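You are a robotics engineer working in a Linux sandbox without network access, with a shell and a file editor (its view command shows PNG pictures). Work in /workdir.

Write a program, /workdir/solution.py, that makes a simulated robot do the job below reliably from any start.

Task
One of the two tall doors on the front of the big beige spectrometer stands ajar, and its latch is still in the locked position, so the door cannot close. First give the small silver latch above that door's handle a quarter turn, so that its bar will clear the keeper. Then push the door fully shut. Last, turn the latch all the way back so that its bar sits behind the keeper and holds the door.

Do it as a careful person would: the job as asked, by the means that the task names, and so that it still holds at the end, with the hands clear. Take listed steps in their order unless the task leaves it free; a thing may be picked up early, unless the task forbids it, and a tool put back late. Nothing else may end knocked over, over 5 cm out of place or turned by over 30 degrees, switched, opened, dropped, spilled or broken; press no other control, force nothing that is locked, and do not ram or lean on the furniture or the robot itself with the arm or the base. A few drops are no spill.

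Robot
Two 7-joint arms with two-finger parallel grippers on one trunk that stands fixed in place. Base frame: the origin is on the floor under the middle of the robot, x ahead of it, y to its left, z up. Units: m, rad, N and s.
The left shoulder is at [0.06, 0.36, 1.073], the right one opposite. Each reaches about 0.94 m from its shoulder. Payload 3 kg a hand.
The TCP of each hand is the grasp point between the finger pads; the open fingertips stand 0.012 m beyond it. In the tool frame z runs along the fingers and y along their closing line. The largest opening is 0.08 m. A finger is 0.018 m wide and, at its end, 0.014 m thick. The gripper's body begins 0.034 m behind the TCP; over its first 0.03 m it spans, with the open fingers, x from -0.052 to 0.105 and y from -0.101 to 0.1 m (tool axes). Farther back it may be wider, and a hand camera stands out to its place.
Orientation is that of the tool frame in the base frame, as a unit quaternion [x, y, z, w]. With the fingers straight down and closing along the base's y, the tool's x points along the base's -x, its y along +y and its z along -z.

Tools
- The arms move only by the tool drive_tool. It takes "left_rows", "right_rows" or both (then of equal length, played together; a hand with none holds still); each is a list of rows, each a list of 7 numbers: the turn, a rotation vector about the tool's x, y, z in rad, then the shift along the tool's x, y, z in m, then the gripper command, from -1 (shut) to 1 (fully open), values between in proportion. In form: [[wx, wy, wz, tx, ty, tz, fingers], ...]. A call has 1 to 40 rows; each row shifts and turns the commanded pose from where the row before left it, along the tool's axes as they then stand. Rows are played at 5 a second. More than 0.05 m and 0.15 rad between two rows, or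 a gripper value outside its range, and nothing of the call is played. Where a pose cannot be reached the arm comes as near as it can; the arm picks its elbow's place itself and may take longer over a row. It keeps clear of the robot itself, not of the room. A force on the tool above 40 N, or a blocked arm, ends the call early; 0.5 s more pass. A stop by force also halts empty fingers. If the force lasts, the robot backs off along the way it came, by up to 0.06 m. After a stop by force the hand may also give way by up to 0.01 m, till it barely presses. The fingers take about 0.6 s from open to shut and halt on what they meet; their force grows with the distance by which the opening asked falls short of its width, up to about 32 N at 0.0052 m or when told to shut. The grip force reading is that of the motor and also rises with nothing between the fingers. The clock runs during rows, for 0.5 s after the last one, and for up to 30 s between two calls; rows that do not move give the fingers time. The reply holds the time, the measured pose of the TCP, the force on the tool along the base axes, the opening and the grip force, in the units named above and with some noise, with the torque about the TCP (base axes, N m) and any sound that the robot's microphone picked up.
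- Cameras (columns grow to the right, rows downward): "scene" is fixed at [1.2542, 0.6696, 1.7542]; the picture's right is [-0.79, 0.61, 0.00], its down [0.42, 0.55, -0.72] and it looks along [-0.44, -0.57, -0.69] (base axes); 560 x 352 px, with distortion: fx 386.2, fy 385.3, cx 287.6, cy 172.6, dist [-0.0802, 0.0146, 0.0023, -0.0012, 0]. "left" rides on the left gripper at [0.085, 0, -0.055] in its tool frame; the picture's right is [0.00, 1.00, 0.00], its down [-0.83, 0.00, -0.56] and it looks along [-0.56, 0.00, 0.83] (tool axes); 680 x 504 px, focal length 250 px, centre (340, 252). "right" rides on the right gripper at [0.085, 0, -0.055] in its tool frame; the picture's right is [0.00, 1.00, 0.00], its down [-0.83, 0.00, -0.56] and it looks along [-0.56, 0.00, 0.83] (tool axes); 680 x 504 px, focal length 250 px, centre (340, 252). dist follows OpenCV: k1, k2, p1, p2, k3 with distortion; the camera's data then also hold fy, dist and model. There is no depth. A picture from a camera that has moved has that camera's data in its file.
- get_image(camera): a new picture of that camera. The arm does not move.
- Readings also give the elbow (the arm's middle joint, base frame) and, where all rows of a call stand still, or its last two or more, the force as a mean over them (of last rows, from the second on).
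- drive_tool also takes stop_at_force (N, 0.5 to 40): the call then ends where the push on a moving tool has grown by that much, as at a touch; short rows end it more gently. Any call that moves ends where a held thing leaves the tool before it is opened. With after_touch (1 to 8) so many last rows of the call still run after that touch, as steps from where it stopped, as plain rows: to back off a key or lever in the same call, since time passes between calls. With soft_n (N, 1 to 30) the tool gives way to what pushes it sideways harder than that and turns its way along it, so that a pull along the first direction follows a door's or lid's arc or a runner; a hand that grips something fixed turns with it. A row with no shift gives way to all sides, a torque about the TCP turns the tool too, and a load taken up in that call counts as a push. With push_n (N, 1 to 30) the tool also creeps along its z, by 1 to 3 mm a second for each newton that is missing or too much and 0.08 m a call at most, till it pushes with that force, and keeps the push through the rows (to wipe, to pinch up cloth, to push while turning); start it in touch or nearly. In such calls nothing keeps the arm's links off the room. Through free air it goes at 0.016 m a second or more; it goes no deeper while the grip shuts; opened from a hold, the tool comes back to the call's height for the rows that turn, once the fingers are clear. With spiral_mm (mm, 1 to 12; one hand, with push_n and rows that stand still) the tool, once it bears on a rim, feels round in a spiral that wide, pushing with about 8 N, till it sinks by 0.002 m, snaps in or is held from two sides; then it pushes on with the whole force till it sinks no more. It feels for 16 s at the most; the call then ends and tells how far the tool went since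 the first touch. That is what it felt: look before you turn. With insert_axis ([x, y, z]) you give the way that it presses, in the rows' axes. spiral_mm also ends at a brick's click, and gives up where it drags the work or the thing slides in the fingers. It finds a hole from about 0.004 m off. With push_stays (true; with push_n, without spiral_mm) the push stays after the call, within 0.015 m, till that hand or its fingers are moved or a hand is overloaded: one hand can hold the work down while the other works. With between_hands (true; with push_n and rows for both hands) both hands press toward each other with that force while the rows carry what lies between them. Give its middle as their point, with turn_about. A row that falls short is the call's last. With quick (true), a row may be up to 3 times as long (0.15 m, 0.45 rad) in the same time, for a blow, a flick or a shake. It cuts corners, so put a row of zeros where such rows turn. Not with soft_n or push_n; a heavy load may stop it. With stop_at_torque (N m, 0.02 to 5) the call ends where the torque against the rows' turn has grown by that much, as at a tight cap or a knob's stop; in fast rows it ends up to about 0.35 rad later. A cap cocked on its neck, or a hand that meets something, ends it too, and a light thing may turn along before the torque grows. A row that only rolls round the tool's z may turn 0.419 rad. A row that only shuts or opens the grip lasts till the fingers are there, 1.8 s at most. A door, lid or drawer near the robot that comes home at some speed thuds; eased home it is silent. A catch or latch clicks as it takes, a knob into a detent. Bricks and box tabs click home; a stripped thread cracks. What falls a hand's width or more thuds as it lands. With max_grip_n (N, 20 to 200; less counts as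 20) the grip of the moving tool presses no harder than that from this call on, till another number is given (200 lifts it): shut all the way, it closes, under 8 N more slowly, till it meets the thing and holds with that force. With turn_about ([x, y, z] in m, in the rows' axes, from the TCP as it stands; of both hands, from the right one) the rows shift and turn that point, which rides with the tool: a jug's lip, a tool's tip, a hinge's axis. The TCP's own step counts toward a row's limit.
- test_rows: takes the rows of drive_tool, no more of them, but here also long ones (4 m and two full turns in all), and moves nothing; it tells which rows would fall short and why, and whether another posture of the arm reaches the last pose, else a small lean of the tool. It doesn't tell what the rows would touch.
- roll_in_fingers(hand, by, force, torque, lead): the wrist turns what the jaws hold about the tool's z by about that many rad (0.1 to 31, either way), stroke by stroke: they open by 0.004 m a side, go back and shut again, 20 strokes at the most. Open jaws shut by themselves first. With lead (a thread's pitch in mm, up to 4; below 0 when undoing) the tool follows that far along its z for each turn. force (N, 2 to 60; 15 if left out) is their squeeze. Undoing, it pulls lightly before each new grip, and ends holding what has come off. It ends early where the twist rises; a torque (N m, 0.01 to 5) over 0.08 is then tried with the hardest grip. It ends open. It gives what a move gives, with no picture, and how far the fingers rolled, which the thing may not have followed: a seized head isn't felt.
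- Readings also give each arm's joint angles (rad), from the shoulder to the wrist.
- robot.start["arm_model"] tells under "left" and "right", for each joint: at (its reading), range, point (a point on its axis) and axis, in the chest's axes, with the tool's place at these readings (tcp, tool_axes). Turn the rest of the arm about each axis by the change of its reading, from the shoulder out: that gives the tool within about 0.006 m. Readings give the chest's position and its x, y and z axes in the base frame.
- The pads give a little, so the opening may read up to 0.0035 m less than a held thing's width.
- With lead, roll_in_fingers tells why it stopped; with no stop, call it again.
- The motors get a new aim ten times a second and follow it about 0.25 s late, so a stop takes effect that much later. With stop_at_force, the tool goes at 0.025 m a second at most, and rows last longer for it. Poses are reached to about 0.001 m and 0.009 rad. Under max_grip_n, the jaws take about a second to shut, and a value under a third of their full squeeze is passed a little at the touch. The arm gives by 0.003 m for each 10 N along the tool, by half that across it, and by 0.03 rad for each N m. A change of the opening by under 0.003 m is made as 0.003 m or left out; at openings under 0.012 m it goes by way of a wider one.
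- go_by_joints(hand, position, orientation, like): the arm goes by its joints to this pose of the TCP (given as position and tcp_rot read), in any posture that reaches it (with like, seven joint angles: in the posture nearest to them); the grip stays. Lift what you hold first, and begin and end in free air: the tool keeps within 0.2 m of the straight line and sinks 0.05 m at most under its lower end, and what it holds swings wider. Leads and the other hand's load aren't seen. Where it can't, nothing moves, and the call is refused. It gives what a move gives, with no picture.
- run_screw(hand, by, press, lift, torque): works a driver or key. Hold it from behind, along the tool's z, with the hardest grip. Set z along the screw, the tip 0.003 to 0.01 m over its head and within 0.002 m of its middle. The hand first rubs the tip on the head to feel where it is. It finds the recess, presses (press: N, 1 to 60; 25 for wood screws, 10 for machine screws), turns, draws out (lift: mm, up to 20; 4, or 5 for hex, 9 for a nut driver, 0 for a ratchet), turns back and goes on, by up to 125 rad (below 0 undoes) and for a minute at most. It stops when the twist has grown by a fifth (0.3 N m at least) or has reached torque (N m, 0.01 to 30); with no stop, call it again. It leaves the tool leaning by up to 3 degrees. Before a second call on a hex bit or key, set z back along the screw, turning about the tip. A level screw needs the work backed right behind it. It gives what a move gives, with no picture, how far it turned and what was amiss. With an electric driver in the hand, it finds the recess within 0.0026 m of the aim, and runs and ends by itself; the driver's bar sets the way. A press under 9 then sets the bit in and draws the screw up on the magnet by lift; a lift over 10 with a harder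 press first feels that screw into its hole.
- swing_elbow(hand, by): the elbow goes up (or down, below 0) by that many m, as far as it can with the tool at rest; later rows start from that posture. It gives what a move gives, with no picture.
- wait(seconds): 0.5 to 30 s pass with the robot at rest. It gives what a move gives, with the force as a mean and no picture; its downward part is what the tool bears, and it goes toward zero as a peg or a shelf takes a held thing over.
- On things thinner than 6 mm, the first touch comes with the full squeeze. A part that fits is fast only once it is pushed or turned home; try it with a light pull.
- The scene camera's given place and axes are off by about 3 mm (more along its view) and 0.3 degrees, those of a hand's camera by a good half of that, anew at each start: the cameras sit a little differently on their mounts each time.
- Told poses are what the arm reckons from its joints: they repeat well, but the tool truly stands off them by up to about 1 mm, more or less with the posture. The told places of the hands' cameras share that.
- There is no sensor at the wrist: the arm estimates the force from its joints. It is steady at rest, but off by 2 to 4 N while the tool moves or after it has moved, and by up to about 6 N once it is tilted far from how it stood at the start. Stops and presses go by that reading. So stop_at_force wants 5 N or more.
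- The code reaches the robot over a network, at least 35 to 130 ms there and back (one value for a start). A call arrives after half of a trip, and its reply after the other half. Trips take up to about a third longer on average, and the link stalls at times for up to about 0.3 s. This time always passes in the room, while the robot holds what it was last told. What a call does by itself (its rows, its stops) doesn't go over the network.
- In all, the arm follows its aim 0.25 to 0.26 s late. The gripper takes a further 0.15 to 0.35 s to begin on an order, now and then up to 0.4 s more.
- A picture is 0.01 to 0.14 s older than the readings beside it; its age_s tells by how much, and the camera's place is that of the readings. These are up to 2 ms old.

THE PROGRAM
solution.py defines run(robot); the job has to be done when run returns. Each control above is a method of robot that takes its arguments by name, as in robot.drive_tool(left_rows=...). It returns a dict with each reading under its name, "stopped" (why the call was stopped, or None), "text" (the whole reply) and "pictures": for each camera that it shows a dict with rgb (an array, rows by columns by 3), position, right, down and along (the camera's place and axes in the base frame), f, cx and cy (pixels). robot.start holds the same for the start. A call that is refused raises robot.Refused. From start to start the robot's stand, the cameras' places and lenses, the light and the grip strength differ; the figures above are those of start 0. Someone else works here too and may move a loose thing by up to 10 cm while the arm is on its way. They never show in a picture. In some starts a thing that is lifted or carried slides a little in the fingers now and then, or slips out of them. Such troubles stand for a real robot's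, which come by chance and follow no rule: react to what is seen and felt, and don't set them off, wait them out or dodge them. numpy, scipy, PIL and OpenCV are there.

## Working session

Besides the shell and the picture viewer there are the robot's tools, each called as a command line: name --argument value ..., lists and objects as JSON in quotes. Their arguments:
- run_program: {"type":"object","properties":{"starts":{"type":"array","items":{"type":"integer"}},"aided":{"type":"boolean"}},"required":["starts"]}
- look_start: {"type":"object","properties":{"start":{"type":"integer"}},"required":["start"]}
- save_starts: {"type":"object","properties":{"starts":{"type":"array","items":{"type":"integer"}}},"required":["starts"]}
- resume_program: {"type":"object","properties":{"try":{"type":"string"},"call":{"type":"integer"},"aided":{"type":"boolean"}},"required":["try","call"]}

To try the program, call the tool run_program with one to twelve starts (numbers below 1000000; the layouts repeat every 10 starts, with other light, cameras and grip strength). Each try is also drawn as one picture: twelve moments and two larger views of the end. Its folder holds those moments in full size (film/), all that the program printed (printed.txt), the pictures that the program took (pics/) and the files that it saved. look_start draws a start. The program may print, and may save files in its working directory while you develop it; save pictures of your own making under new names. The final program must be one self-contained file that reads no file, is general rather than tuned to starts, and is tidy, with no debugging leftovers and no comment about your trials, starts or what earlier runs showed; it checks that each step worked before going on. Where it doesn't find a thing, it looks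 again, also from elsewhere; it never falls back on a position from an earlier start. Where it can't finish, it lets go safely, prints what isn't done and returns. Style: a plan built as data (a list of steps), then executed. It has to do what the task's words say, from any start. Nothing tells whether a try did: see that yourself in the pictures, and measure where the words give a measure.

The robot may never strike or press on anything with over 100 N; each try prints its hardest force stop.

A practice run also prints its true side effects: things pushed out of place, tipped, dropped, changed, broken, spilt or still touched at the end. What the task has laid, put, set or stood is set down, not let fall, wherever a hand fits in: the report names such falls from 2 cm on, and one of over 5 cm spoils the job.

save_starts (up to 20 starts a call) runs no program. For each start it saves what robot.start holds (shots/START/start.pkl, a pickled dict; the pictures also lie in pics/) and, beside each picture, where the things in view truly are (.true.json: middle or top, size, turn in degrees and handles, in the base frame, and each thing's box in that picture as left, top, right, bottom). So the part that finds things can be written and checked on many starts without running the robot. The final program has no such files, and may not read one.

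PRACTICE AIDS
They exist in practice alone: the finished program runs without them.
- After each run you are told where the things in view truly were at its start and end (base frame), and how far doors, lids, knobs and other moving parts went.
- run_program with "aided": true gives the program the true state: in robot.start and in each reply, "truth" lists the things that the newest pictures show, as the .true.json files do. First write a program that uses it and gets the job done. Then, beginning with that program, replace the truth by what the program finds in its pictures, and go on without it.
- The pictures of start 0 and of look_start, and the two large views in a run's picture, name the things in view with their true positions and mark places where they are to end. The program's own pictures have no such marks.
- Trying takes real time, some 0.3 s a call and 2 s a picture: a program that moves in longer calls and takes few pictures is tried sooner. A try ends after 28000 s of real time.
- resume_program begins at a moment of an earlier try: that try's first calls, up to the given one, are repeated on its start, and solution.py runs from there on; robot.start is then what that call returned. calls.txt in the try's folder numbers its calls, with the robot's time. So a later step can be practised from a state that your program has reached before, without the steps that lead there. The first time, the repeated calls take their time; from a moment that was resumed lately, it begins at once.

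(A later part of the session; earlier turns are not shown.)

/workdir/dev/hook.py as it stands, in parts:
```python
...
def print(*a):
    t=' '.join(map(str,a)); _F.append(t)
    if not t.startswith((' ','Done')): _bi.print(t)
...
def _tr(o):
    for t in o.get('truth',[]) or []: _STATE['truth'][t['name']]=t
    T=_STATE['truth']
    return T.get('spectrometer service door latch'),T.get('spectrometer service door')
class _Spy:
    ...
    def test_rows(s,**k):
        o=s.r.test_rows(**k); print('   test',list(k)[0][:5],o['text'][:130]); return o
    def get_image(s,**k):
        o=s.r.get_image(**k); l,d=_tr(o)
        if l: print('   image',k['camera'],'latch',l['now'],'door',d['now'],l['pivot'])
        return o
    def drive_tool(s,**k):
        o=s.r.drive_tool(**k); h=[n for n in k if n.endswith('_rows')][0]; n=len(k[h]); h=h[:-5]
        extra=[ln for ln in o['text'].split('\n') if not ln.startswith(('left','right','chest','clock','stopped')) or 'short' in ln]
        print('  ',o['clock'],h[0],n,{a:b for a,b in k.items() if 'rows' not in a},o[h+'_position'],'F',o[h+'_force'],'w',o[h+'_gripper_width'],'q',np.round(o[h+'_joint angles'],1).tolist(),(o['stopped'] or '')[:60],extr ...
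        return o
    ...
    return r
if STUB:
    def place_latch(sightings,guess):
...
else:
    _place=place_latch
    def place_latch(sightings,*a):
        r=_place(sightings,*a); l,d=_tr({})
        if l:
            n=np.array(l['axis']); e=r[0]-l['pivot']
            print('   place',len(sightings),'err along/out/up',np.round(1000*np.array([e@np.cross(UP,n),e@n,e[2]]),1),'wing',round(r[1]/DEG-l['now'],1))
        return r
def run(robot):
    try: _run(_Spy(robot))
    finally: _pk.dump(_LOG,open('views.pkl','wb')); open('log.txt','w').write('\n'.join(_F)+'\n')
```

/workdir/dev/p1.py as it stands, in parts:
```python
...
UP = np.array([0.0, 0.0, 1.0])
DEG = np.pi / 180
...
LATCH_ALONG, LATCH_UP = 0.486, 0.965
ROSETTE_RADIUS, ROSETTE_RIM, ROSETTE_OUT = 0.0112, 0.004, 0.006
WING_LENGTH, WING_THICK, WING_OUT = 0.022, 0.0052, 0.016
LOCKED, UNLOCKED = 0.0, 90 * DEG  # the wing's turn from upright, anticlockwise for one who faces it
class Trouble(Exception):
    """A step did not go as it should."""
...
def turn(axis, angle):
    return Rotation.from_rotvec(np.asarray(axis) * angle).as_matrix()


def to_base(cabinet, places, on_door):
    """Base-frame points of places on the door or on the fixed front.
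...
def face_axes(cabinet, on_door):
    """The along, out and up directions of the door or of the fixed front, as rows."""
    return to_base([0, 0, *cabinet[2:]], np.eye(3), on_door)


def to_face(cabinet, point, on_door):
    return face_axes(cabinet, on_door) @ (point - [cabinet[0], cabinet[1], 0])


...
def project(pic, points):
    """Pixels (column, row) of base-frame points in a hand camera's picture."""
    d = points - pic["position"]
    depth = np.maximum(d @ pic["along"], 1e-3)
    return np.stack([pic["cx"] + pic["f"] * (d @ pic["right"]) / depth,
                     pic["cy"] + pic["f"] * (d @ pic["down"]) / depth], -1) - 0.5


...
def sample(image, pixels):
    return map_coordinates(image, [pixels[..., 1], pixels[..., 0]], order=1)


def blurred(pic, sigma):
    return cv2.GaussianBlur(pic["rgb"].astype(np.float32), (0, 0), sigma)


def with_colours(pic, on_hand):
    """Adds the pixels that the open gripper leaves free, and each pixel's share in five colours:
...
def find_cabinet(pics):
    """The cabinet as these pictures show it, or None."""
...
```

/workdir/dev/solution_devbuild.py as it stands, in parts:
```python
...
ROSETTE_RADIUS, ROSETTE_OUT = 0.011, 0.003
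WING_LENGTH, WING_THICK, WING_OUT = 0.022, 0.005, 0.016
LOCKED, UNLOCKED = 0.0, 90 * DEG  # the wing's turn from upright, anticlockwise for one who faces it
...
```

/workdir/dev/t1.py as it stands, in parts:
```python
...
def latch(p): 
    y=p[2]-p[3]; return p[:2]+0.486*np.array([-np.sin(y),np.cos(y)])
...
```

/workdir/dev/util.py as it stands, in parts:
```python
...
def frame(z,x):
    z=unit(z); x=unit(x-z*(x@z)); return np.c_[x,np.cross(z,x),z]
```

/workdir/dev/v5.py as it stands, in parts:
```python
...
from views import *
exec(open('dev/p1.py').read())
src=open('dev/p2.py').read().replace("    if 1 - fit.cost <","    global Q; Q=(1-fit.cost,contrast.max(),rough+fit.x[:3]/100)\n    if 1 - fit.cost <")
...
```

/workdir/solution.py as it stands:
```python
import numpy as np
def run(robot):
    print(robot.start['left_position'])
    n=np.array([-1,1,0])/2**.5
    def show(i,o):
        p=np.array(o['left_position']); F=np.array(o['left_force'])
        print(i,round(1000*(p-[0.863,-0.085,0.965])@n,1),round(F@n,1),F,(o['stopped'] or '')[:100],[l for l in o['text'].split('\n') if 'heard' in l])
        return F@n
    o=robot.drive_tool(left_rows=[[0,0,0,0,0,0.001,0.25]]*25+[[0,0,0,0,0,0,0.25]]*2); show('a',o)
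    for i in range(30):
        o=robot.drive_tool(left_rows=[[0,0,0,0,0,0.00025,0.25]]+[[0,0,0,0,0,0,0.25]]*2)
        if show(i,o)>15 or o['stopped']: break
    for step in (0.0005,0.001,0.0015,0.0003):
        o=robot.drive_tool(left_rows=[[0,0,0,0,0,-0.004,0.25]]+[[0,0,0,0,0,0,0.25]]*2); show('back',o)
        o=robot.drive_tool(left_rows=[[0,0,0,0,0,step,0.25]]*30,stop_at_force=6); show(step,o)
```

```bash
cd /workdir; cp dev/p3.py dev/p3_old.py; python3 - <<'E'
s=open('dev/p1.py').read()
s=s.replace("= 0.0112, 0.004, 0.006","= 0.011, 0.004, 0.006").replace("0.022, 0.0052, 0.016","0.022, 0.005, 0.016")
open('dev/p1.py','w').write(s)
E
cat > dev/p2.py <<'E'
# ---------------------------------------------------------------------------------- finding the latch

Sighting = namedtuple("Sighting", "pic pixel wing wing_doubt")
PIXEL_DOUBT, MOUNT_SHIFT_DOUBT, MOUNT_TILT_DOUBT, HEIGHT_DOUBT = 0.6, 0.0017, 0.003, 0.003


def circle(radius, out, count):
    angles = np.linspace(0, 2 * np.pi, count, endpoint=False)
    return np.stack([radius * np.cos(angles), np.full(count, out), radius * np.sin(angles)], 1)


def outline_mask(pixels, corners):
    """How far each pixel is within the convex outline of these corners, from 0 to 1."""
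    hull = corners[cv2.convexHull(corners.astype(np.float32), returnPoints=False)[:, 0]]
    run = np.roll(hull, -1, 0) - hull
    normals = run[:, ::-1] * [1, -1] / (np.linalg.norm(run, axis=1, keepdims=True) + 1e-9)
    return expit(-(pixels @ normals.T - np.sum(normals * hull, 1)).max(1) / 0.6)


def latch_mask(pic, pixels, centre, axes, wing):
    """The silhouette of the round rosette and of the flat wing that stands on it."""
    rosette = np.concatenate([circle(ROSETTE_RADIUS, out, 24) for out in (ROSETTE_RIM, ROSETTE_OUT)])
    box = np.array(list(product((-WING_THICK / 2, WING_THICK / 2), (ROSETTE_OUT, WING_OUT),
                                (-WING_LENGTH / 2, WING_LENGTH / 2))))
    parts = (rosette @ axes, box @ axes @ turn(axes[1], wing).T)
    return np.maximum(*(outline_mask(pixels, project(pic, centre + part)) for part in parts))


def standardised(values):
    return (values - values.mean()) / (np.linalg.norm(values - values.mean()) + 1e-9)


def spot_latch(pic, guess, axes, slack):
    """Looks for the latch on a door with these axes, up to slack m before or behind the guess.
    Its metal is bluer than the paint, in light and in shade. Gives a Sighting or None."""
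    log = np.log(blurred(pic, 0.7) + 4)
    warmth = (log[..., 0] + log[..., 1]) / 2 - log[..., 2]
    paint = np.median(sample(warmth, project(pic, guess + circle(0.04, 0, 60) @ axes)))
    metal = np.clip((paint - warmth) / 0.12, -0.3, 1.2)

    places = guess + np.mgrid[-0.024:0.025:0.003, -slack:slack:0.004, -0.006:0.007:0.003].reshape(3, -1).T @ axes
    inner = np.concatenate([circle(radius, ROSETTE_OUT, 8) for radius in (0.004, 0.008)]) @ axes
    outer = circle(0.026, ROSETTE_OUT, 24) @ axes
    contrast = (sample(metal, project(pic, places[:, None] + inner)).mean(1)
                - np.abs(sample(metal, project(pic, places[:, None] + outer))).mean(1))
    if contrast.max() < 0.4:
        return None
    rough = places[contrast.argmax()]

    half = int(0.026 * pic["f"] / max((rough - pic["position"]) @ pic["along"], 0.1))
    pixels = np.round(project(pic, rough)) + np.mgrid[-half:half + 1, -half:half + 1].reshape(2, -1).T
    seen = standardised(sample(metal, pixels))

    def misfit(x):
        return standardised(latch_mask(pic, pixels, rough + x[:3] / 100, axes, x[3])) - seen

    fit = min((least_squares(misfit, [0, 0, 0, wing], max_nfev=15) for wing in np.arange(0, 180, 45) * DEG),
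              key=lambda found: found.cost)
    correlation = 1 - fit.cost
    if correlation < 0.82:
        return None
    wing = (fit.x[3] + 45 * DEG) % np.pi - 45 * DEG
    return Sighting(pic, project(pic, rough + fit.x[:3] / 100), wing, np.linalg.pinv(fit.jac.T @ fit.jac)[3, 3])


def place_latch(sightings, guess):
    """The latch's place and its wing's angle as these sightings show them, allowing for a small
    shift and tilt of the camera on its mount."""
    def misfit(x):
        place, shift, tilt = x.reshape(3, 3)
        gaps = []
        for pic, pixel, *_ in sightings:
            axes = np.array([pic["right"], pic["down"], pic["along"]])
            right, down, along = turn(tilt, 1) @ axes
            mounted = dict(pic, position=pic["position"] + shift @ axes, right=right, down=down, along=along)
            gaps.append((project(mounted, place) - pixel) / PIXEL_DOUBT)
        return np.concatenate(gaps + [[(place[2] - LATCH_UP) / HEIGHT_DOUBT],
                                      shift / MOUNT_SHIFT_DOUBT, tilt / MOUNT_TILT_DOUBT])

    fit = least_squares(misfit, np.concatenate([guess, np.zeros(6)]), x_scale=0.001)
    if np.abs(fit.fun).max() > 6:
        raise Trouble("the views of the latch do not agree")
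    return fit.x[:3], min(sightings, key=lambda sighting: sighting.wing_doubt).wing


E
cat > dev/p3.py <<'E'
# ---------------------------------------------------------------------------------- the hands

FINGER_TIP, FULL_OPENING = 0.012, 0.08
ROWS_PER_CALL = 40


class Hand:
    """One arm. A pose is the TCP's position and the tool's rotation matrix, in the base frame."""

    def __init__(self, robot, side):
        self.robot, self.side, self.reading = robot, side, robot.start
        self.opening = FULL_OPENING
        self.shoulder = np.add(robot.start["chest position"], robot.start["arm_model"][side]["point"][0])
        self.rest_rotation = self.pose()[1]

    def pose(self):
        return (np.array(self.reading[self.side + "_position"]),
                Rotation.from_quat(self.reading[self.side + "_tcp_rot"]).as_matrix())

    def row(self, spin=(0, 0, 0), shift=(0, 0, 0)):
        return [float(value) for value in (*spin, *shift, 2 * self.opening / FULL_OPENING - 1)]

    def rows(self, poses, stride, swing=0.12):
        """Rows that lead straight from pose to pose, each at most stride m and swing rad long."""
        rows, (position, rotation) = [], self.pose()
        for goal, goal_rotation in poses:
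            spin, shift = Rotation.from_matrix(rotation.T @ goal_rotation).as_rotvec(), goal - position
            count = int(max(np.linalg.norm(shift) / stride, np.linalg.norm(spin) / swing)) + 1
            rows += [self.row(spin / count, (rotation @ turn(spin, i / count)).T @ shift / count) for i in range(count)]
            position, rotation = goal, goal_rotation
        return rows

    def reaches(self, poses):
        reply = self.robot.test_rows(**{self.side + "_rows": self.rows(poses, np.inf, np.inf)})
        return "fall short" not in reply["text"]

    def drive(self, rows, **options):
        """Plays the rows; gives the reason if they were stopped."""
        for i in range(0, len(rows), ROWS_PER_CALL):
            self.reading = self.robot.drive_tool(**{self.side + "_rows": rows[i:i + ROWS_PER_CALL]}, **options)
            if self.reading["stopped"]:
                return self.reading["stopped"]
        return None

    def move(self, poses, stride=0.025, **options):
        """Goes through the poses in free air and makes sure that it has come to the last."""
        stopped = self.drive(self.rows(poses, stride), **options)
        (position, rotation), (goal, goal_rotation) = self.pose(), poses[-1]
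        astray = Rotation.from_matrix(rotation.T @ goal_rotation).magnitude()
        if stopped or np.linalg.norm(goal - position) > 0.008 or astray > 0.05:
            raise Trouble(f"the {self.side} hand did not get where it should ({stopped or 'it fell short'})")

    def roll(self, angle, step, torque):
        """Rolls on the spot, at most till this torque works against it; gives the reason if it was stopped."""
        count = int(abs(angle) / step) + 1
        return self.drive([self.row(spin=(0, 0, angle / count))] * count, stop_at_torque=torque)

    def back_off(self, distance):
        count = int(distance / 0.01) + 1
        self.drive([self.row(shift=(0, 0, -distance / count))] * count)

    def set_fingers(self, opening):
        """Gives the opening that the fingers have come to."""
        self.opening = opening
        self.drive([self.row()], max_grip_n=20)
        return self.reading[self.side + "_gripper_width"]

    def heard_click(self):
        return any("heard" in line and "click" in line for line in self.reading["text"].splitlines())

    def picture(self):
        return self.robot.get_image(camera=self.side)["pictures"][self.side]


# ---------------------------------------------------------------------------------- the job

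ROOMY, FAR, NEAR, HOVER, GRIP = 0.2, 0.14, 0.07, 0.032, 0.022  # the TCP's distances from the door (m)
WING_OPENING, PUSH_OPENING = 0.032, 0.05
REACH_MARGIN = 0.008
EASE_FROM, PAST_SHUT = 4 * DEG, -1.5 * DEG  # the door's angles between which it is eased home
WING_TOLERANCE, SHUT_TOLERANCE = 5 * DEG, 0.012

# How a hand stands to the latch: the way (1 or -1) that it rolls from camera-up to take the wing
# when that lies level, and how far its wrist swings from the door's normal toward its shoulder.
Stance = namedtuple("Stance", "way lean")
STANCES = [Stance(way, lean * DEG) for lean in (0, 3, 5, 7, 10, 13, 16) for way in (-1, 1)]

# A place of the hand before the latch: the TCP's distance from the door, the angle of a wing that
# would lie between the fingers (None: the camera is up) and the door's angle (None: as it stands).
Spot = namedtuple("Spot", "distance wing ajar", defaults=[None, None])
VIEWS = [Spot(FAR), Spot(NEAR), Spot(NEAR, UNLOCKED)]


class Job:
    """What is known of the spectrometer, and the steps that are done on it."""

    def __init__(self, robot):
        self.robot = robot
        self.hands = [Hand(robot, "left"), Hand(robot, "right")]
        self.hand = None  # the hand that is at the door
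        self.stance = None
        self.pics = []
        self.cabinet = None
        self.latch = None  # the middle of the latch's rosette, on the door's face
        self.wing = LOCKED
        self.measured = False  # whether the hand has seen the latch as it now stands
        self.came_home = False  # whether the door was heard or felt to shut

    # ---- poses at the latch

    def pose_at(self, spot, hand, stance):
        swing = turn(UP, 0 if spot.ajar is None else self.cabinet[3] - spot.ajar)
        hinge = np.array([*self.cabinet[:2], 0])
        along, out, _ = face_axes(self.cabinet, True) @ swing.T
        wing_middle = hinge + swing @ (self.latch - hinge) + FINGER_TIP * out
        back = np.cos(stance.lean) * out + np.sin(stance.lean) * np.sign((hand.shoulder - wing_middle) @ along) * along
        roll = 0 if spot.wing is None else (1 + stance.way) * 90 * DEG - spot.wing
        rotation = np.column_stack([UP, np.cross(UP, back), -back]) @ turn(UP, roll)
        return wing_middle + (spot.distance - FINGER_TIP) * back, rotation

    def poses(self, *spots):
        return [self.pose_at(spot, self.hand, self.stance) for spot in spots]

    def turn_spots(self, goal):
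        beyond = goal + np.sign(goal - self.wing) * WING_TOLERANCE
        angles = np.linspace(self.wing, beyond, 3)
        return [Spot(NEAR, self.wing), *(Spot(GRIP, angle) for angle in angles), Spot(NEAR, goal)]

    def push_spots(self, ajar):
        """The fingertips follow the door's arc, above and below the level wing."""
        count = min(int(abs(self.cabinet[3] - ajar) / (2 * DEG)) + 2, 20)
        return [Spot(FINGER_TIP, UNLOCKED, angle) for angle in np.linspace(self.cabinet[3], ajar, count)]

    def clear_of_doors(self, position):
        for on_door in (False, True):
            lack = ROOMY - to_face(self.cabinet, position, on_door)[1]
            position = position + max(lack, 0) * face_axes(self.cabinet, on_door)[1]
        return position

    def way_in(self, hand, stance):
        """Poses that bring a hand from where it is to the first view."""
        position, rotation = hand.pose()
        if hand is not self.hand:
            poses = [(self.clear_of_doors(position), rotation)]
        else:
            upside_down = rotation[2, 0] < -0.5
            poses = self.poses(Spot(NEAR, UNLOCKED)) if upside_down else []
        return poses + [self.pose_at(VIEWS[0], hand, stance)]

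    # ---- choosing a hand

    def suits(self, hand, stance, spots):
        """Whether the hand reaches the views and these spots in that stance, with some to spare."""
        poses = [self.pose_at(spot, hand, stance) for spot in VIEWS[1:] + spots]
        stretched = [(p + REACH_MARGIN * (p - hand.shoulder) / np.linalg.norm(p - hand.shoulder), r) for p, r in poses]
        return hand.reaches(self.way_in(hand, stance) + stretched)

    def find_stance(self, hand, spots):
        return next((stance for stance in STANCES if self.suits(hand, stance, spots)), None)

    def come_to_latch(self, spots):
        """Brings a hand that can go through these spots before the latch, and measures the latch."""
        for hand in sorted(self.hands, key=lambda h: (h is not self.hand, -to_face(self.cabinet, h.shoulder, True)[1])):
            stance = self.find_stance(hand, spots)
            if stance:
                if not self.measured or (hand, stance) != (self.hand, self.stance):
                    self.measure_latch(hand, stance)
                return
            if hand is self.hand:
                self.park()
        raise Trouble("neither hand reaches")

    def park(self):
        """Takes the hand from the door to a place before its shoulder, out of the other's way."""
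        hand = self.hand
        place = self.clear_of_doors(hand.shoulder + [0.4, np.copysign(0.1, hand.shoulder[1]), 0.08])
        poses = self.way_in(hand, self.stance) + self.poses(Spot(ROOMY)) + [(place, hand.rest_rotation)]
        self.hand = None
        hand.move(poses)

    # ---- looking

    def look_from_elsewhere(self):
        """New pictures, with the hands drawn in and their cameras raised toward the room."""
        for hand in self.hands:
            position, rotation = hand.pose()
            hand.move([(position + 0.15 * (hand.shoulder - position) * [1, 1, 0], turn([0, 1, 0], -10 * DEG) @ rotation)])
        return {name: self.robot.get_image(camera=name)["pictures"][name] for name in ("scene", "left", "right")}

    def sight_latch(self, slack):
        """Finds the latch in a new picture; failing that, from farther back."""
        for retreat in (0, 0.04, 0.08):
            if retreat:
                self.hand.back_off(0.04)
            sighting = spot_latch(self.hand.picture(), self.latch, face_axes(self.cabinet, True), slack + retreat)
            if sighting:
                return sighting
        raise Trouble("the latch is not to be seen")

    def measure_latch(self, hand, stance):
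        """Views the latch from afar, from near and with the camera rolled, so that its mounting error shows."""
        poses = self.way_in(hand, stance)
        self.hand, self.stance, hand.opening = hand, stance, FULL_OPENING
        sightings = []
        for view in VIEWS:
            hand.move(self.poses(view) if sightings else poses)
            sightings.append(self.sight_latch(0.015 if sightings else 0.06))
            self.latch, self.wing = place_latch(sightings, self.latch)
            self.cabinet[3] = self.door_angle_through(self.latch)
        self.measured = True

    def door_angle_through(self, point):
        along, out, _ = to_face(self.cabinet, point, False)
        return np.arctan2(out, along)

    def wing_is_at(self, angle):
        return abs(self.wing - angle) < WING_TOLERANCE

    def door_is_flush(self):
        return abs(to_face(self.cabinet, self.latch, False)[1]) < SHUT_TOLERANCE

    # ---- touching

    def grip_wing(self):
        """Closes the fingers on the wing. Where they meet the rosette or nothing, the depth is put right."""
        self.hand.opening, distance = WING_OPENING, GRIP
        self.hand.move(self.poses(Spot(NEAR, self.wing)))
        self.hand.move(self.poses(Spot(HOVER, self.wing)), stride=0.01)
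        self.measured = False
        for _ in range(3):
            self.hand.move(self.poses(Spot(distance, self.wing)), stride=0.002, stop_at_force=8)
            width = self.hand.set_fingers(0)
            if abs(width - WING_THICK) < 0.003:
                return
            self.hand.set_fingers(WING_OPENING)
            distance += 0.003 if width > WING_THICK else -0.003
        raise Trouble("the fingers do not get hold of the wing")

    def turn_to_stop(self, goal):
        """Turns the held wing, the last degrees slowly, till it meets its stop."""
        angle = self.wing - goal
        if not self.hand.roll(angle - np.sign(angle) * 4 * DEG, 5 * DEG, torque=0.6):
            self.hand.roll(np.sign(angle) * 10 * DEG, DEG, torque=0.25)
        self.let_go()

    def follow_door(self, ajar, stride):
        """Pushes the door along its arc to that angle; tells whether its catch clicked or it stood firm."""
        rows = self.hand.rows(self.poses(*self.push_spots(ajar)), stride)
        stopped = self.hand.drive(rows, stop_at_force=10)
        position, rotation = self.hand.pose()
        ajar, hinge = self.door_angle_through(position + FINGER_TIP * rotation[:, 2]), np.array([*self.cabinet[:2], 0])
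        self.latch = hinge + turn(UP, self.cabinet[3] - ajar) @ (self.latch - hinge)
        self.cabinet[3], self.measured = ajar, False
        return bool(stopped) or self.hand.heard_click()

    def push_to(self, goal):
        """Pushes the door to that angle at most; tells whether it came to an end before."""
        if not self.wing_is_at(UNLOCKED):
            raise Trouble("the latch's bar would not clear the keeper")
        self.hand.opening = PUSH_OPENING
        self.hand.move(self.poses(Spot(HOVER, UNLOCKED)), stride=0.01)
        ended = self.follow_door(min(max(goal, EASE_FROM), self.cabinet[3]), 0.005)
        for ajar in np.arange(min(EASE_FROM, self.cabinet[3]), goal, -0.5 * DEG)[1:]:
            ended = ended or self.follow_door(ajar, 0.001)
        self.let_go()
        return ended

    def let_go(self):
        """Opens the fingers and, if they are near the door, draws them back."""
        if self.hand:
            if self.hand.opening < WING_OPENING:
                self.hand.set_fingers(WING_OPENING)
            distance = to_face(self.cabinet, self.hand.pose()[0], True)[1]
            if distance < NEAR:
                self.hand.back_off(NEAR - distance)

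    # ---- the steps

    def find_door(self):
        pictures = self.look_from_elsewhere() if self.pics else self.robot.start["pictures"]
        self.pics = [with_colours(pic, name != "scene") for name, pic in pictures.items()]
        self.cabinet = find_cabinet(self.pics)
        if self.cabinet is not None:
            self.latch = to_base(self.cabinet, (LATCH_ALONG, 0, LATCH_UP), True)

    def unlock(self):
        self.come_to_latch(self.turn_spots(UNLOCKED))
        self.grip_wing()
        self.turn_to_stop(UNLOCKED)

    def shut_door(self):
        """A hand that cannot follow the door all the way pushes it as far as it can; the other does the rest."""
        if self.hand and not self.find_stance(self.hand, self.push_spots(PAST_SHUT)):
            for ajar in np.arange(EASE_FROM + 2 * DEG, self.cabinet[3] - 2 * DEG, 2 * DEG):
                if self.measured and self.suits(self.hand, self.stance, self.push_spots(ajar - DEG)):
                    self.push_to(ajar)
                    break
        self.come_to_latch(self.push_spots(PAST_SHUT))
        self.came_home = self.push_to(PAST_SHUT)

    def lock(self):
        self.come_to_latch(self.turn_spots(LOCKED))
        if not self.door_is_flush():
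            raise Trouble("the door has not stayed shut")
        self.grip_wing()
        self.turn_to_stop(LOCKED)

    def withdraw(self):
        self.hand.move(self.poses(Spot(ROOMY, UNLOCKED)))

    # ---- their checks

    def door_found(self):
        return self.cabinet is not None

    def latch_unlocked(self):
        self.measure_latch(self.hand, self.stance)
        return self.wing_is_at(UNLOCKED)

    def door_shut(self):
        self.measure_latch(self.hand, self.stance)
        return self.came_home and self.door_is_flush()

    def door_locked(self):
        self.measure_latch(self.hand, self.stance)
        return self.wing_is_at(LOCKED) and self.door_is_flush()

    def hands_clear(self):
        return all(to_face(self.cabinet, hand.pose()[0], True)[1] > FAR for hand in self.hands)


Step = namedtuple("Step", "name action check")
PLAN = [
    Step("find the door that stands ajar", Job.find_door, Job.door_found),
    Step("give the latch a quarter turn", Job.unlock, Job.latch_unlocked),
    Step("push the door shut", Job.shut_door, Job.door_shut),
    Step("turn the latch all the way back", Job.lock, Job.door_locked),
    Step("take the hand away", Job.withdraw, Job.hands_clear),
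]
ATTEMPTS = 4


def carry_out(job, step):
    """Tries a step till its check passes; after a failed attempt the hand lets go and looks anew."""
    for _ in range(ATTEMPTS):
        try:
            step.action(job)
            if step.check(job):
                return True
            print(f"{step.name}: the check did not pass")
        except (Trouble, job.robot.Refused) as trouble:
            print(f"{step.name}: {trouble}")
            job.measured = False
        job.let_go()
    return False


def run(robot):
    job = Job(robot)
    for number, step in enumerate(PLAN):
        if not carry_out(job, step):
            print("Not done: " + "; ".join(rest.name for rest in PLAN[number:]))
            return
        print("Done: " + step.name)
E
python3 - <<'E'
s=open('/workdir/dev/hook.py').read()
a=s.index("if STUB:"); b=s.index("def run(robot):")
s=s[:a]+'''_place=place_latch
def place_latch(sightings,*a):
    r=_place(sightings,*a); l,d=_tr({})
    if l:
        n=np.array(l['axis']); e=r[0]-l['pivot']
        print('   place',len(sightings),'err along/out/up',np.round(1000*np.array([e@np.cross(UP,n),e@n,e[2]]),1),'wing',round(r[1]/DEG-l['now'],1))
    else: print('   place',len(sightings),np.round(r[0],4),round(r[1]/DEG,1))
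    return r
'''+s[b:]
s=s.replace("(o['stopped'] or '')[:60]","(o['stopped'] or '')[:90]")
open('/workdir/dev/hook.py','w').write(s)
E
cat > dev/build.sh <<'E'
cd /workdir
if [ "$1" = final ]; then cat dev/p1.py dev/p2.py dev/p3.py > solution.py; else cat dev/p1.py dev/p2.py dev/p3.py dev/hook.py > solution.py; fi
python3 -m py_compile solution.py && wc -l solution.py
E
sh dev/build.sh
```

```text
732 solution.py
```

run_program --starts '[1,3,5]' --aided true

```text
start 1: the program ran to its end; ended at 105 s after 62 calls; force stops 0; side effects: none; picture: runs/012_start1/film.png
truly, at the start (base frame, m): spectrometer service door latch middle [0.752, 0.084, 0.971], turned to 0.0 degrees (shut 0.0, open 90.0); spectrometer service door middle [0.923, 0.145, 0.538], turned to 25.0 degrees (shut 0.0, open 80.0); spectrometer mains door latch middle [0.735, -0.226, 0.971], turned to 0.0 degrees (shut 0.0, open 90.0)
truly, at the end (base frame, m): spectrometer service door latch middle [0.869, -0.091, 0.971], turned to 0.0 degrees (shut 0.0, open 90.0); spectrometer service door middle [0.998, 0.036, 0.538], turned to -0.0 degrees (shut 0.0, open 80.0); spectrometer mains door latch middle [0.735, -0.226, 0.971], turned to 0.0 degrees (shut 0.0, open 90.0)
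truly, parts that move: spectrometer service door latch turns from 0 (shut) to 90 (open) degrees: 0 at the start, 0 to 90 on the way, 0 at the end; spectrometer service door turns from 0 (shut) to 80 (open) degrees: 25 at the start, 0 to 25 on the way, -0 at the end; spectrometer mains door latch turns from 0 (shut) to 90 (open) degrees: 0 at the start, 0 to 0 on the way, 0 at the end; spare fittings case right clip turns from 0 (shut) to 80 (open) degrees: -0 at the start, -0 to -0 on the way, -0 at the end; spare fittings case left clip turns from 0 (shut) to 80 (open) degrees: -0 at the start, -0 to -0 on the way, -0 at the end; red tool case left clip turns from 0 (shut) to 80 (open) degrees: -0 at the start, -0 to -0 on the way, -0 at the end; spare fittings case lid turns from 0 (shut) to 115 (open) degrees: -0 at the start, -0 to -0 on the way, -0 at the end

start 3: the program ran to its end; ended at 135 s after 111 calls; force stops 0; side effects: none; picture: runs/012_start3/film.png
truly, at the start (base frame, m): spectrometer service door latch middle [0.823, 0.013, 0.971], turned to 0.0 degrees (shut 0.0, open 90.0); spectrometer service door middle [0.994, 0.075, 0.538], turned to 25.0 degrees (shut 0.0, open 80.0); spectrometer mains door latch middle [0.805, -0.296, 0.971], turned to 0.0 degrees (shut 0.0, open 90.0); red tool case left clip middle [0.979, -0.29, 1.34], turned to -0.0 degrees (shut 0.0, open 80.0)
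truly, at the end (base frame, m): spectrometer service door latch middle [0.94, -0.162, 0.971], turned to -0.0 degrees (shut 0.0, open 90.0); spectrometer service door middle [1.069, -0.034, 0.538], turned to 0.0 degrees (shut 0.0, open 80.0); spectrometer mains door latch middle [0.805, -0.296, 0.971], turned to 0.0 degrees (shut 0.0, open 90.0)
truly, parts that move: spectrometer service door latch turns from 0 (shut) to 90 (open) degrees: 0 at the start, 0 to 90 on the way, -0 at the end; spectrometer service door turns from 0 (shut) to 80 (open) degrees: 25 at the start, 0 to 25 on the way, 0 at the end; spectrometer mains door latch turns from 0 (shut) to 90 (open) degrees: 0 at the start, 0 to 0 on the way, 0 at the end; red tool case left clip turns from 0 (shut) to 80 (open) degrees: -0 at the start, -0 to -0 on the way, -0 at the end; spare fittings case right clip turns from 0 (shut) to 80 (open) degrees: -0 at the start, -0 to -0 on the way, -0 at the end; spare fittings case left clip turns from 0 (shut) to 80 (open) degrees: -0 at the start, -0 to -0 on the way, -0 at the end; spare fittings case lid turns from 0 (shut) to 115 (open) degrees: -0 at the start, -0 to -0 on the way, -0 at the end

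start 5: the program ran to its end; ended at 97 s after 53 calls; force stops 0; side effects: none; picture: runs/012_start5/film.png
truly, at the start (base frame, m): spectrometer service door latch middle [0.473, 0.541, 0.971], turned to 0.0 degrees (shut 0.0, open 90.0); spectrometer service door middle [0.55, 0.705, 0.538], turned to 25.0 degrees (shut 0.0, open 80.0); spectrometer mains door latch middle [0.679, 0.31, 0.971], turned to 0.0 degrees (shut 0.0, open 90.0)
truly, at the end (base frame, m): spectrometer service door latch middle [0.679, 0.5, 0.971], turned to 0.0 degrees (shut 0.0, open 90.0); spectrometer service door middle [0.68, 0.681, 0.538], turned to 0.0 degrees (shut 0.0, open 80.0); spectrometer mains door latch middle [0.679, 0.31, 0.971], turned to 0.0 degrees (shut 0.0, open 90.0)
truly, parts that move: spectrometer service door latch turns from 0 (shut) to 90 (open) degrees: 0 at the start, 0 to 90 on the way, 0 at the end; spectrometer service door turns from 0 (shut) to 80 (open) degrees: 25 at the start, 0 to 25 on the way, 0 at the end; spectrometer mains door latch turns from 0 (shut) to 90 (open) degrees: 0 at the start, 0 to 0 on the way, 0 at the end; spare fittings case right clip turns from 0 (shut) to 80 (open) degrees: -0 at the start, -0 to -0 on the way, -0 at the end; spare fittings case left clip turns from 0 (shut) to 80 (open) degrees: -0 at the start, -0 to -0 on the way, -0 at the end; red tool case left clip turns from 0 (shut) to 80 (open) degrees: -0 at the start, -0 to -0 on the way, -0 at the end; spare fittings case lid turns from 0 (shut) to 115 (open) degrees: -0 at the start, -0 to -0 on the way, -0 at the end
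```

```bash
cd /workdir; grep -v '^   test' runs/012_start3/log.txt | grep -v -E '^   (spot|image)' | cut -c1-230; for s in 1 5; do grep -E "place 3|click|max_grip" runs/012_start$s/log.txt | cut -c1-150; done
```

```text
Done: find the door that stands ajar
   6.5 l 21 {} [0.7676, 0.1601, 0.9649] F [2.0, -1.6, 0.1] w 0.08 q [-0.2, 0.7, 0.3, 1.7, 1.7, 1.2, 0.7]  
   place 1 err along/out/up [ 0.2 -7.7  0. ] wing 2.8
   8.2 l 4 {} [0.797, 0.0798, 0.9647] F [0.1, 0.0, -1.2] w 0.08 q [-0.1, 0.8, 0.4, 1.5, 1.8, 1.0, 0.7]  
   place 2 err along/out/up [ 0.3 -1.   1.8] wing -2.3
   11.9 l 14 {} [0.7961, 0.0875, 0.9666] F [1.5, -0.9, 0.7] w 0.08 q [-0.0, 0.8, 0.3, 1.5, 1.8, 1.1, -0.9]  
   place 3 err along/out/up [-0.5 -1.7  0.7] wing -2.3
   15.8 l 14 {} [0.7959, 0.0858, 0.9654] F [1.9, -1.7, -1.5] w 0.0323 q [0.0, 0.8, 0.2, 1.5, 1.8, 1.1, -2.5]  
   17.2 l 4 {} [0.8099, 0.0508, 0.9666] F [1.2, -0.8, -1.7] w 0.0323 q [0.1, 0.9, 0.2, 1.4, 1.9, 1.1, -2.4]  
   19.0 l 6 {'stop_at_force': 8} [0.814, 0.0413, 0.9654] F [0.7, 0.1, -1.3] w 0.0323 q [0.1, 0.9, 0.2, 1.4, 1.9, 1.0, -2.4]  
   21.3 l 1 {'max_grip_n': 20} [0.8132, 0.0405, 0.9655] F [-1.2, -1.3, -1.1] w 0.0053 q [0.1, 0.9, 0.2, 1.4, 1.9, 1.0, -2.4]  
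   25.5 l 18 {'stop_at_torque': 0.6} [0.8134, 0.0414, 0.9651] F [2.1, -1.3, 1.0] w 0.0049 q [0.0, 0.9, 0.3, 1.4, 1.8, 1.0, -0.9]  
   27.4 l 11 {'stop_at_torque': 0.25} [0.8134, 0.0415, 0.9651] F [1.7, -1.7, -0.7] w 0.0049 q [0.0, 0.9, 0.3, 1.4, 1.8, 1.0, -0.8] stopped in row 7 (left hand): the torque grew by the amount asked; the commanded pose is n 
   28.6 l 1 {'max_grip_n': 20} [0.8135, 0.0416, 0.9652] F [1.5, -1.7, -0.4] w 0.0319 q [0.0, 0.9, 0.3, 1.4, 1.8, 1.0, -0.8]  
   30.2 l 5 {} [0.7964, 0.0862, 0.9651] F [0.9, -2.4, -1.7] w 0.0319 q [-0.1, 0.8, 0.3, 1.5, 1.8, 1.1, -0.9]  
   33.6 l 14 {} [0.7722, 0.1506, 0.9654] F [2.6, -2.3, -0.3] w 0.08 q [-0.2, 0.7, 0.3, 1.7, 1.7, 1.1, 0.7]  
   place 1 err along/out/up [ 0.1 -7.3  0. ] wing -1.7
   35.2 l 3 {} [0.797, 0.0816, 0.9642] F [0.4, 0.0, -0.4] w 0.08 q [-0.1, 0.8, 0.4, 1.5, 1.8, 1.0, 0.7]  
   place 2 err along/out/up [0.3 0.4 2.3] wing -1.6
   39.1 l 14 {} [0.796, 0.0881, 0.9681] F [2.8, -0.5, -0.8] w 0.08 q [-0.1, 0.8, 0.3, 1.5, 1.8, 1.1, -0.9]  
   place 3 err along/out/up [-0.2 -1.   0.3] wing -1.6
Done: give the latch a quarter turn
   42.4 l 4 {} [0.809, 0.0511, 0.9646] F [1.4, 0.1, 0.6] w 0.06 q [0.0, 0.9, 0.3, 1.4, 1.8, 1.0, -0.8]  
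   50.4 l 37 {'stop_at_force': 10} [0.8691, -0.0759, 0.9653] F [2.0, -0.1, -0.5] w 0.049 q [0.3, 1.2, 0.3, 0.8, 2.0, 0.6, -0.8]  
   52.2 l 6 {} [0.836, -0.0288, 0.9657] F [0.9, -2.7, -0.8] w 0.049 q [0.1, 1.0, 0.4, 1.2, 2.1, 0.7, -1.0]  
   61.7 l 38 {} [0.4598, 0.4594, 1.1521] F [1.2, -0.8, -0.7] w 0.049 q [-0.6, -0.5, 0.3, 2.3, 0.1, 1.3, -0.4]  
   69.0 r 29 {} [0.7794, 0.0157, 0.9651] F [-2.1, -1.7, 1.2] w 0.08 q [0.7, 1.2, -0.0, 0.9, -1.6, 1.5, -1.1]  
   place 1 err along/out/up [-2.3 -5.8  0. ] wing 1.7
   70.7 r 4 {} [0.833, -0.0411, 0.9647] F [-0.8, -1.5, 1.1] w 0.08 q [0.7, 1.2, -0.1, 0.9, -1.6, 1.4, -1.1]  
   place 2 err along/out/up [-1.3 -1.8  1.2] wing -1.4
   74.7 r 14 {} [0.8297, -0.0357, 0.9673] F [-0.9, -2.3, 0.9] w 0.08 q [0.7, 1.2, -0.1, 0.9, -1.6, 1.4, -2.7]  
   place 3 err along/out/up [-0.8 -2.8 -0.1] wing 1.5
   76.8 r 5 {} [0.8568, -0.0646, 0.9645] F [-3.0, -1.7, 2.1] w 0.05 q [0.6, 1.3, -0.1, 0.8, -1.6, 1.3, -2.7]  
   80.8 r 17 {'stop_at_force': 10} [0.9007, -0.119, 0.9649] F [-1.2, -1.6, 1.7] w 0.05 q [0.5, 1.2, -0.1, 0.8, -1.7, 1.2, -2.6]  
   82.6 r 6 {'stop_at_force': 10} [0.9027, -0.1215, 0.965] F [-1.3, -0.6, 1.2] w 0.05 q [0.5, 1.2, -0.1, 0.8, -1.7, 1.1, -2.6]  
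   84.6 r 7 {'stop_at_force': 10} [0.9071, -0.125, 0.9648] F [-2.3, -1.8, 0.0] w 0.05 q [0.5, 1.2, -0.1, 0.8, -1.7, 1.1, -2.6]  
   86.2 r 5 {'stop_at_force': 10} [0.9089, -0.1291, 0.9648] F [-1.3, -1.7, 0.6] w 0.05 q [0.5, 1.2, -0.1, 0.8, -1.7, 1.1, -2.6]  
   87.8 r 5 {'stop_at_force': 10} [0.9115, -0.1307, 0.9651] F [-2.2, -1.8, 0.2] w 0.05 q [0.5, 1.2, -0.1, 0.8, -1.7, 1.1, -2.6]  ['heard: click']
   89.6 r 6 {} [0.8652, -0.097, 0.9653] F [-1.1, -2.8, 0.6] w 0.05 q [0.6, 1.1, -0.1, 1.1, -1.7, 1.2, -2.5]  
   93.0 r 14 {} [0.8084, -0.0521, 0.9644] F [-0.3, -1.4, 1.4] w 0.08 q [0.7, 1.0, -0.1, 1.3, -1.7, 1.3, -0.9]  
   place 1 err along/out/up [-1.7 -5.5  0. ] wing 1.4
   94.6 r 4 {} [0.8814, -0.1171, 0.9661] F [-2.5, -0.5, -0.8] w 0.08 q [0.5, 1.0, -0.1, 1.1, -1.8, 1.1, -0.9]  
   place 2 err along/out/up [-1.3 -2.6  0.7] wing -1.1
   98.4 r 14 {} [0.8792, -0.1148, 0.9645] F [-0.5, -0.4, 1.3] w 0.08 q [0.6, 1.1, -0.2, 1.1, -1.7, 1.1, -2.5]  
   place 3 err along/out/up [-0.7 -3.4 -0.3] wing 2.3
Done: push the door shut
   102.8 r 14 {} [0.8277, -0.0678, 0.9649] F [0.0, -3.3, 0.6] w 0.08 q [0.6, 1.0, -0.1, 1.2, -1.7, 1.3, -0.9]  
   place 1 err along/out/up [-1.9 -5.6  0. ] wing 0.9
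   104.3 r 3 {} [0.8846, -0.1123, 0.9653] F [-2.0, -0.7, -0.1] w 0.08 q [0.5, 1.1, -0.1, 1.0, -1.7, 1.2, -1.0]  
   place 2 err along/out/up [-1.1 -3.3  0.7] wing -1.1
   108.4 r 14 {} [0.883, -0.1116, 0.9659] F [-0.2, -1.3, 0.6] w 0.08 q [0.6, 1.1, -0.2, 1.0, -1.7, 1.2, -2.6]  
   place 3 err along/out/up [-0.5 -4.  -0.1] wing 2.0
   110.3 r 1 {} [0.8824, -0.1126, 0.9645] F [0.5, -1.2, -0.1] w 0.0325 q [0.5, 1.1, -0.1, 1.0, -1.7, 1.2, -2.6]  
   111.8 r 4 {} [0.9116, -0.1372, 0.9653] F [-1.3, -1.5, -0.1] w 0.0325 q [0.5, 1.2, -0.1, 0.8, -1.7, 1.1, -2.7]  
   113.3 r 5 {'stop_at_force': 8} [0.9202, -0.1423, 0.9644] F [-0.9, -1.3, 0.9] w 0.0325 q [0.5, 1.3, -0.1, 0.7, -1.7, 1.1, -2.7]  
   116.5 r 1 {'max_grip_n': 20} [0.9204, -0.1422, 0.9646] F [-1.6, -0.8, -0.5] w 0.0053 q [0.5, 1.3, -0.1, 0.7, -1.7, 1.1, -2.7]  
   121.2 r 18 {'stop_at_torque': 0.6} [0.9197, -0.1422, 0.9653] F [-1.7, -2.4, 3.0] w 0.0059 q [0.5, 1.3, -0.1, 0.7, -1.7, 1.1, -1.2]  
   123.0 r 11 {'stop_at_torque': 0.25} [0.9195, -0.1421, 0.9652] F [1.9, -1.0, 1.8] w 0.0057 q [0.5, 1.3, -0.1, 0.7, -1.7, 1.1, -1.1] stopped in row 7 (right hand): the torque grew by the amount asked; the commanded pose is  
   124.2 r 1 {'max_grip_n': 20} [0.9194, -0.1421, 0.9651] F [-1.1, -1.0, 0.9] w 0.0317 q [0.5, 1.3, -0.1, 0.7, -1.7, 1.1, -1.1]  
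   125.8 r 5 {} [0.8832, -0.1122, 0.9655] F [-0.5, -1.5, 0.2] w 0.0317 q [0.6, 1.1, -0.1, 0.9, -1.7, 1.2, -1.0]  
   127.0 r 3 {} [0.828, -0.069, 0.9636] F [-0.5, -2.2, 0.7] w 0.0796 q [0.7, 1.0, -0.1, 1.2, -1.7, 1.3, -0.9]  
   place 1 err along/out/up [-1.8 -5.9  0. ] wing -2.4
   128.5 r 3 {} [0.8843, -0.1118, 0.9657] F [-1.1, -1.2, 0.3] w 0.0796 q [0.6, 1.1, -0.2, 1.0, -1.7, 1.2, -1.0]  
   place 2 err along/out/up [-1.1 -2.9  0.9] wing -0.8
   132.4 r 14 {} [0.8838, -0.112, 0.9655] F [-0.2, -2.5, 0.6] w 0.0796 q [0.6, 1.1, -0.2, 1.0, -1.6, 1.1, -2.6]  
   place 3 err along/out/up [-0.5 -3.6  0. ] wing -0.8
Done: turn the latch all the way back
   134.6 r 6 {} [0.7815, -0.0304, 0.9657] F [-1.4, -2.4, 0.6] w 0.0796 q [0.7, 1.0, -0.1, 1.3, -1.6, 1.3, -2.5]  
Done: take the hand away
   place 3 err along/out/up [-0.8  0.3  1.2] wing -0.6
   20.7 l 1 {'max_grip_n': 20} [0.7417, 0.1136, 0.967] F [6.2, -0.1, -6.6] w 0.0049 q [0.2, 0.6, -0.0, 1.8, 2.0, 1.3, -2.5]  
   28.1 l 1 {'max_grip_n': 20} [0.7436, 0.1144, 0.965] F [3.4, -0.7, -6.3] w 0.0319 q [0.0, 0.6, 0.1, 1.8, 1.9, 1.2, -0.9]  
   place 3 err along/out/up [-0.4  1.3  0.7] wing -2.2
   58.9 l 6 {'stop_at_force': 10} [0.8427, -0.063, 0.9657] F [3.3, -1.5, -7.5] w 0.05 q [0.4, 1.0, 0.2, 1.1, 2.5, 0.6, -1.1]  ['heard: click']
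   place 3 err along/out/up [-0.2  3.9  0.6] wing -1.5
   place 3 err along/out/up [-1.   2.4  0.7] wing -0.9
   85.6 l 1 {'max_grip_n': 20} [0.8463, -0.067, 0.9652] F [5.0, -2.9, -7.1] w 0.0049 q [0.0, 1.2, 0.8, 1.0, 2.2, 0.3, 1.7]  
   94.4 l 1 {'max_grip_n': 20} [0.8461, -0.0673, 0.9642] F [5.2, -1.2, -7.5] w 0.0319 q [0.2, 1.1, 0.5, 1.0, 2.4, 0.5, 0.3]  
   place 3 err along/out/up [-0.5  1.9  0.8] wing -2.1
   place 3 err along/out/up [-1.1  0.8  0.2] wing -0.7
   22.0 l 1 {'max_grip_n': 20} [0.4441, 0.5554, 0.9655] F [0.0, -2.7, -1.9] w 0.005 q [-0.5, 0.1, -0.4, 2.7, 1.8, 1.5, 0.3]  
   29.0 l 1 {'max_grip_n': 20} [0.4448, 0.5559, 0.9648] F [-0.5, 0.5, -2.3] w 0.0319 q [-0.6, 0.1, -0.4, 2.7, 1.8, 1.5, 1.9]  
   place 3 err along/out/up [-1.2  1.6 -0.1] wing 2.5
   61.3 l 7 {'stop_at_force': 10} [0.6399, 0.5012, 0.9657] F [-1.1, -0.2, -2.0] w 0.0504 q [-0.3, 0.2, -0.1, 2.5, 2.7, 1.2, 1.8]  ['heard: click']
   place 3 err along/out/up [-2.2  1.3 -0.4] wing 2.4
   79.0 l 1 {'max_grip_n': 20} [0.6461, 0.5023, 0.9643] F [-1.3, -1.0, -2.8] w 0.0056 q [-0.3, 0.2, -0.0, 2.4, 2.8, 1.1, 1.8]  
   86.4 l 1 {'max_grip_n': 20} [0.6463, 0.5019, 0.9651] F [-1.7, -0.5, -0.7] w 0.0319 q [-0.2, 0.2, -0.2, 2.4, 2.8, 1.1, 0.2]  
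   place 3 err along/out/up [-1.9  1.2  0.1] wing 2.6
```

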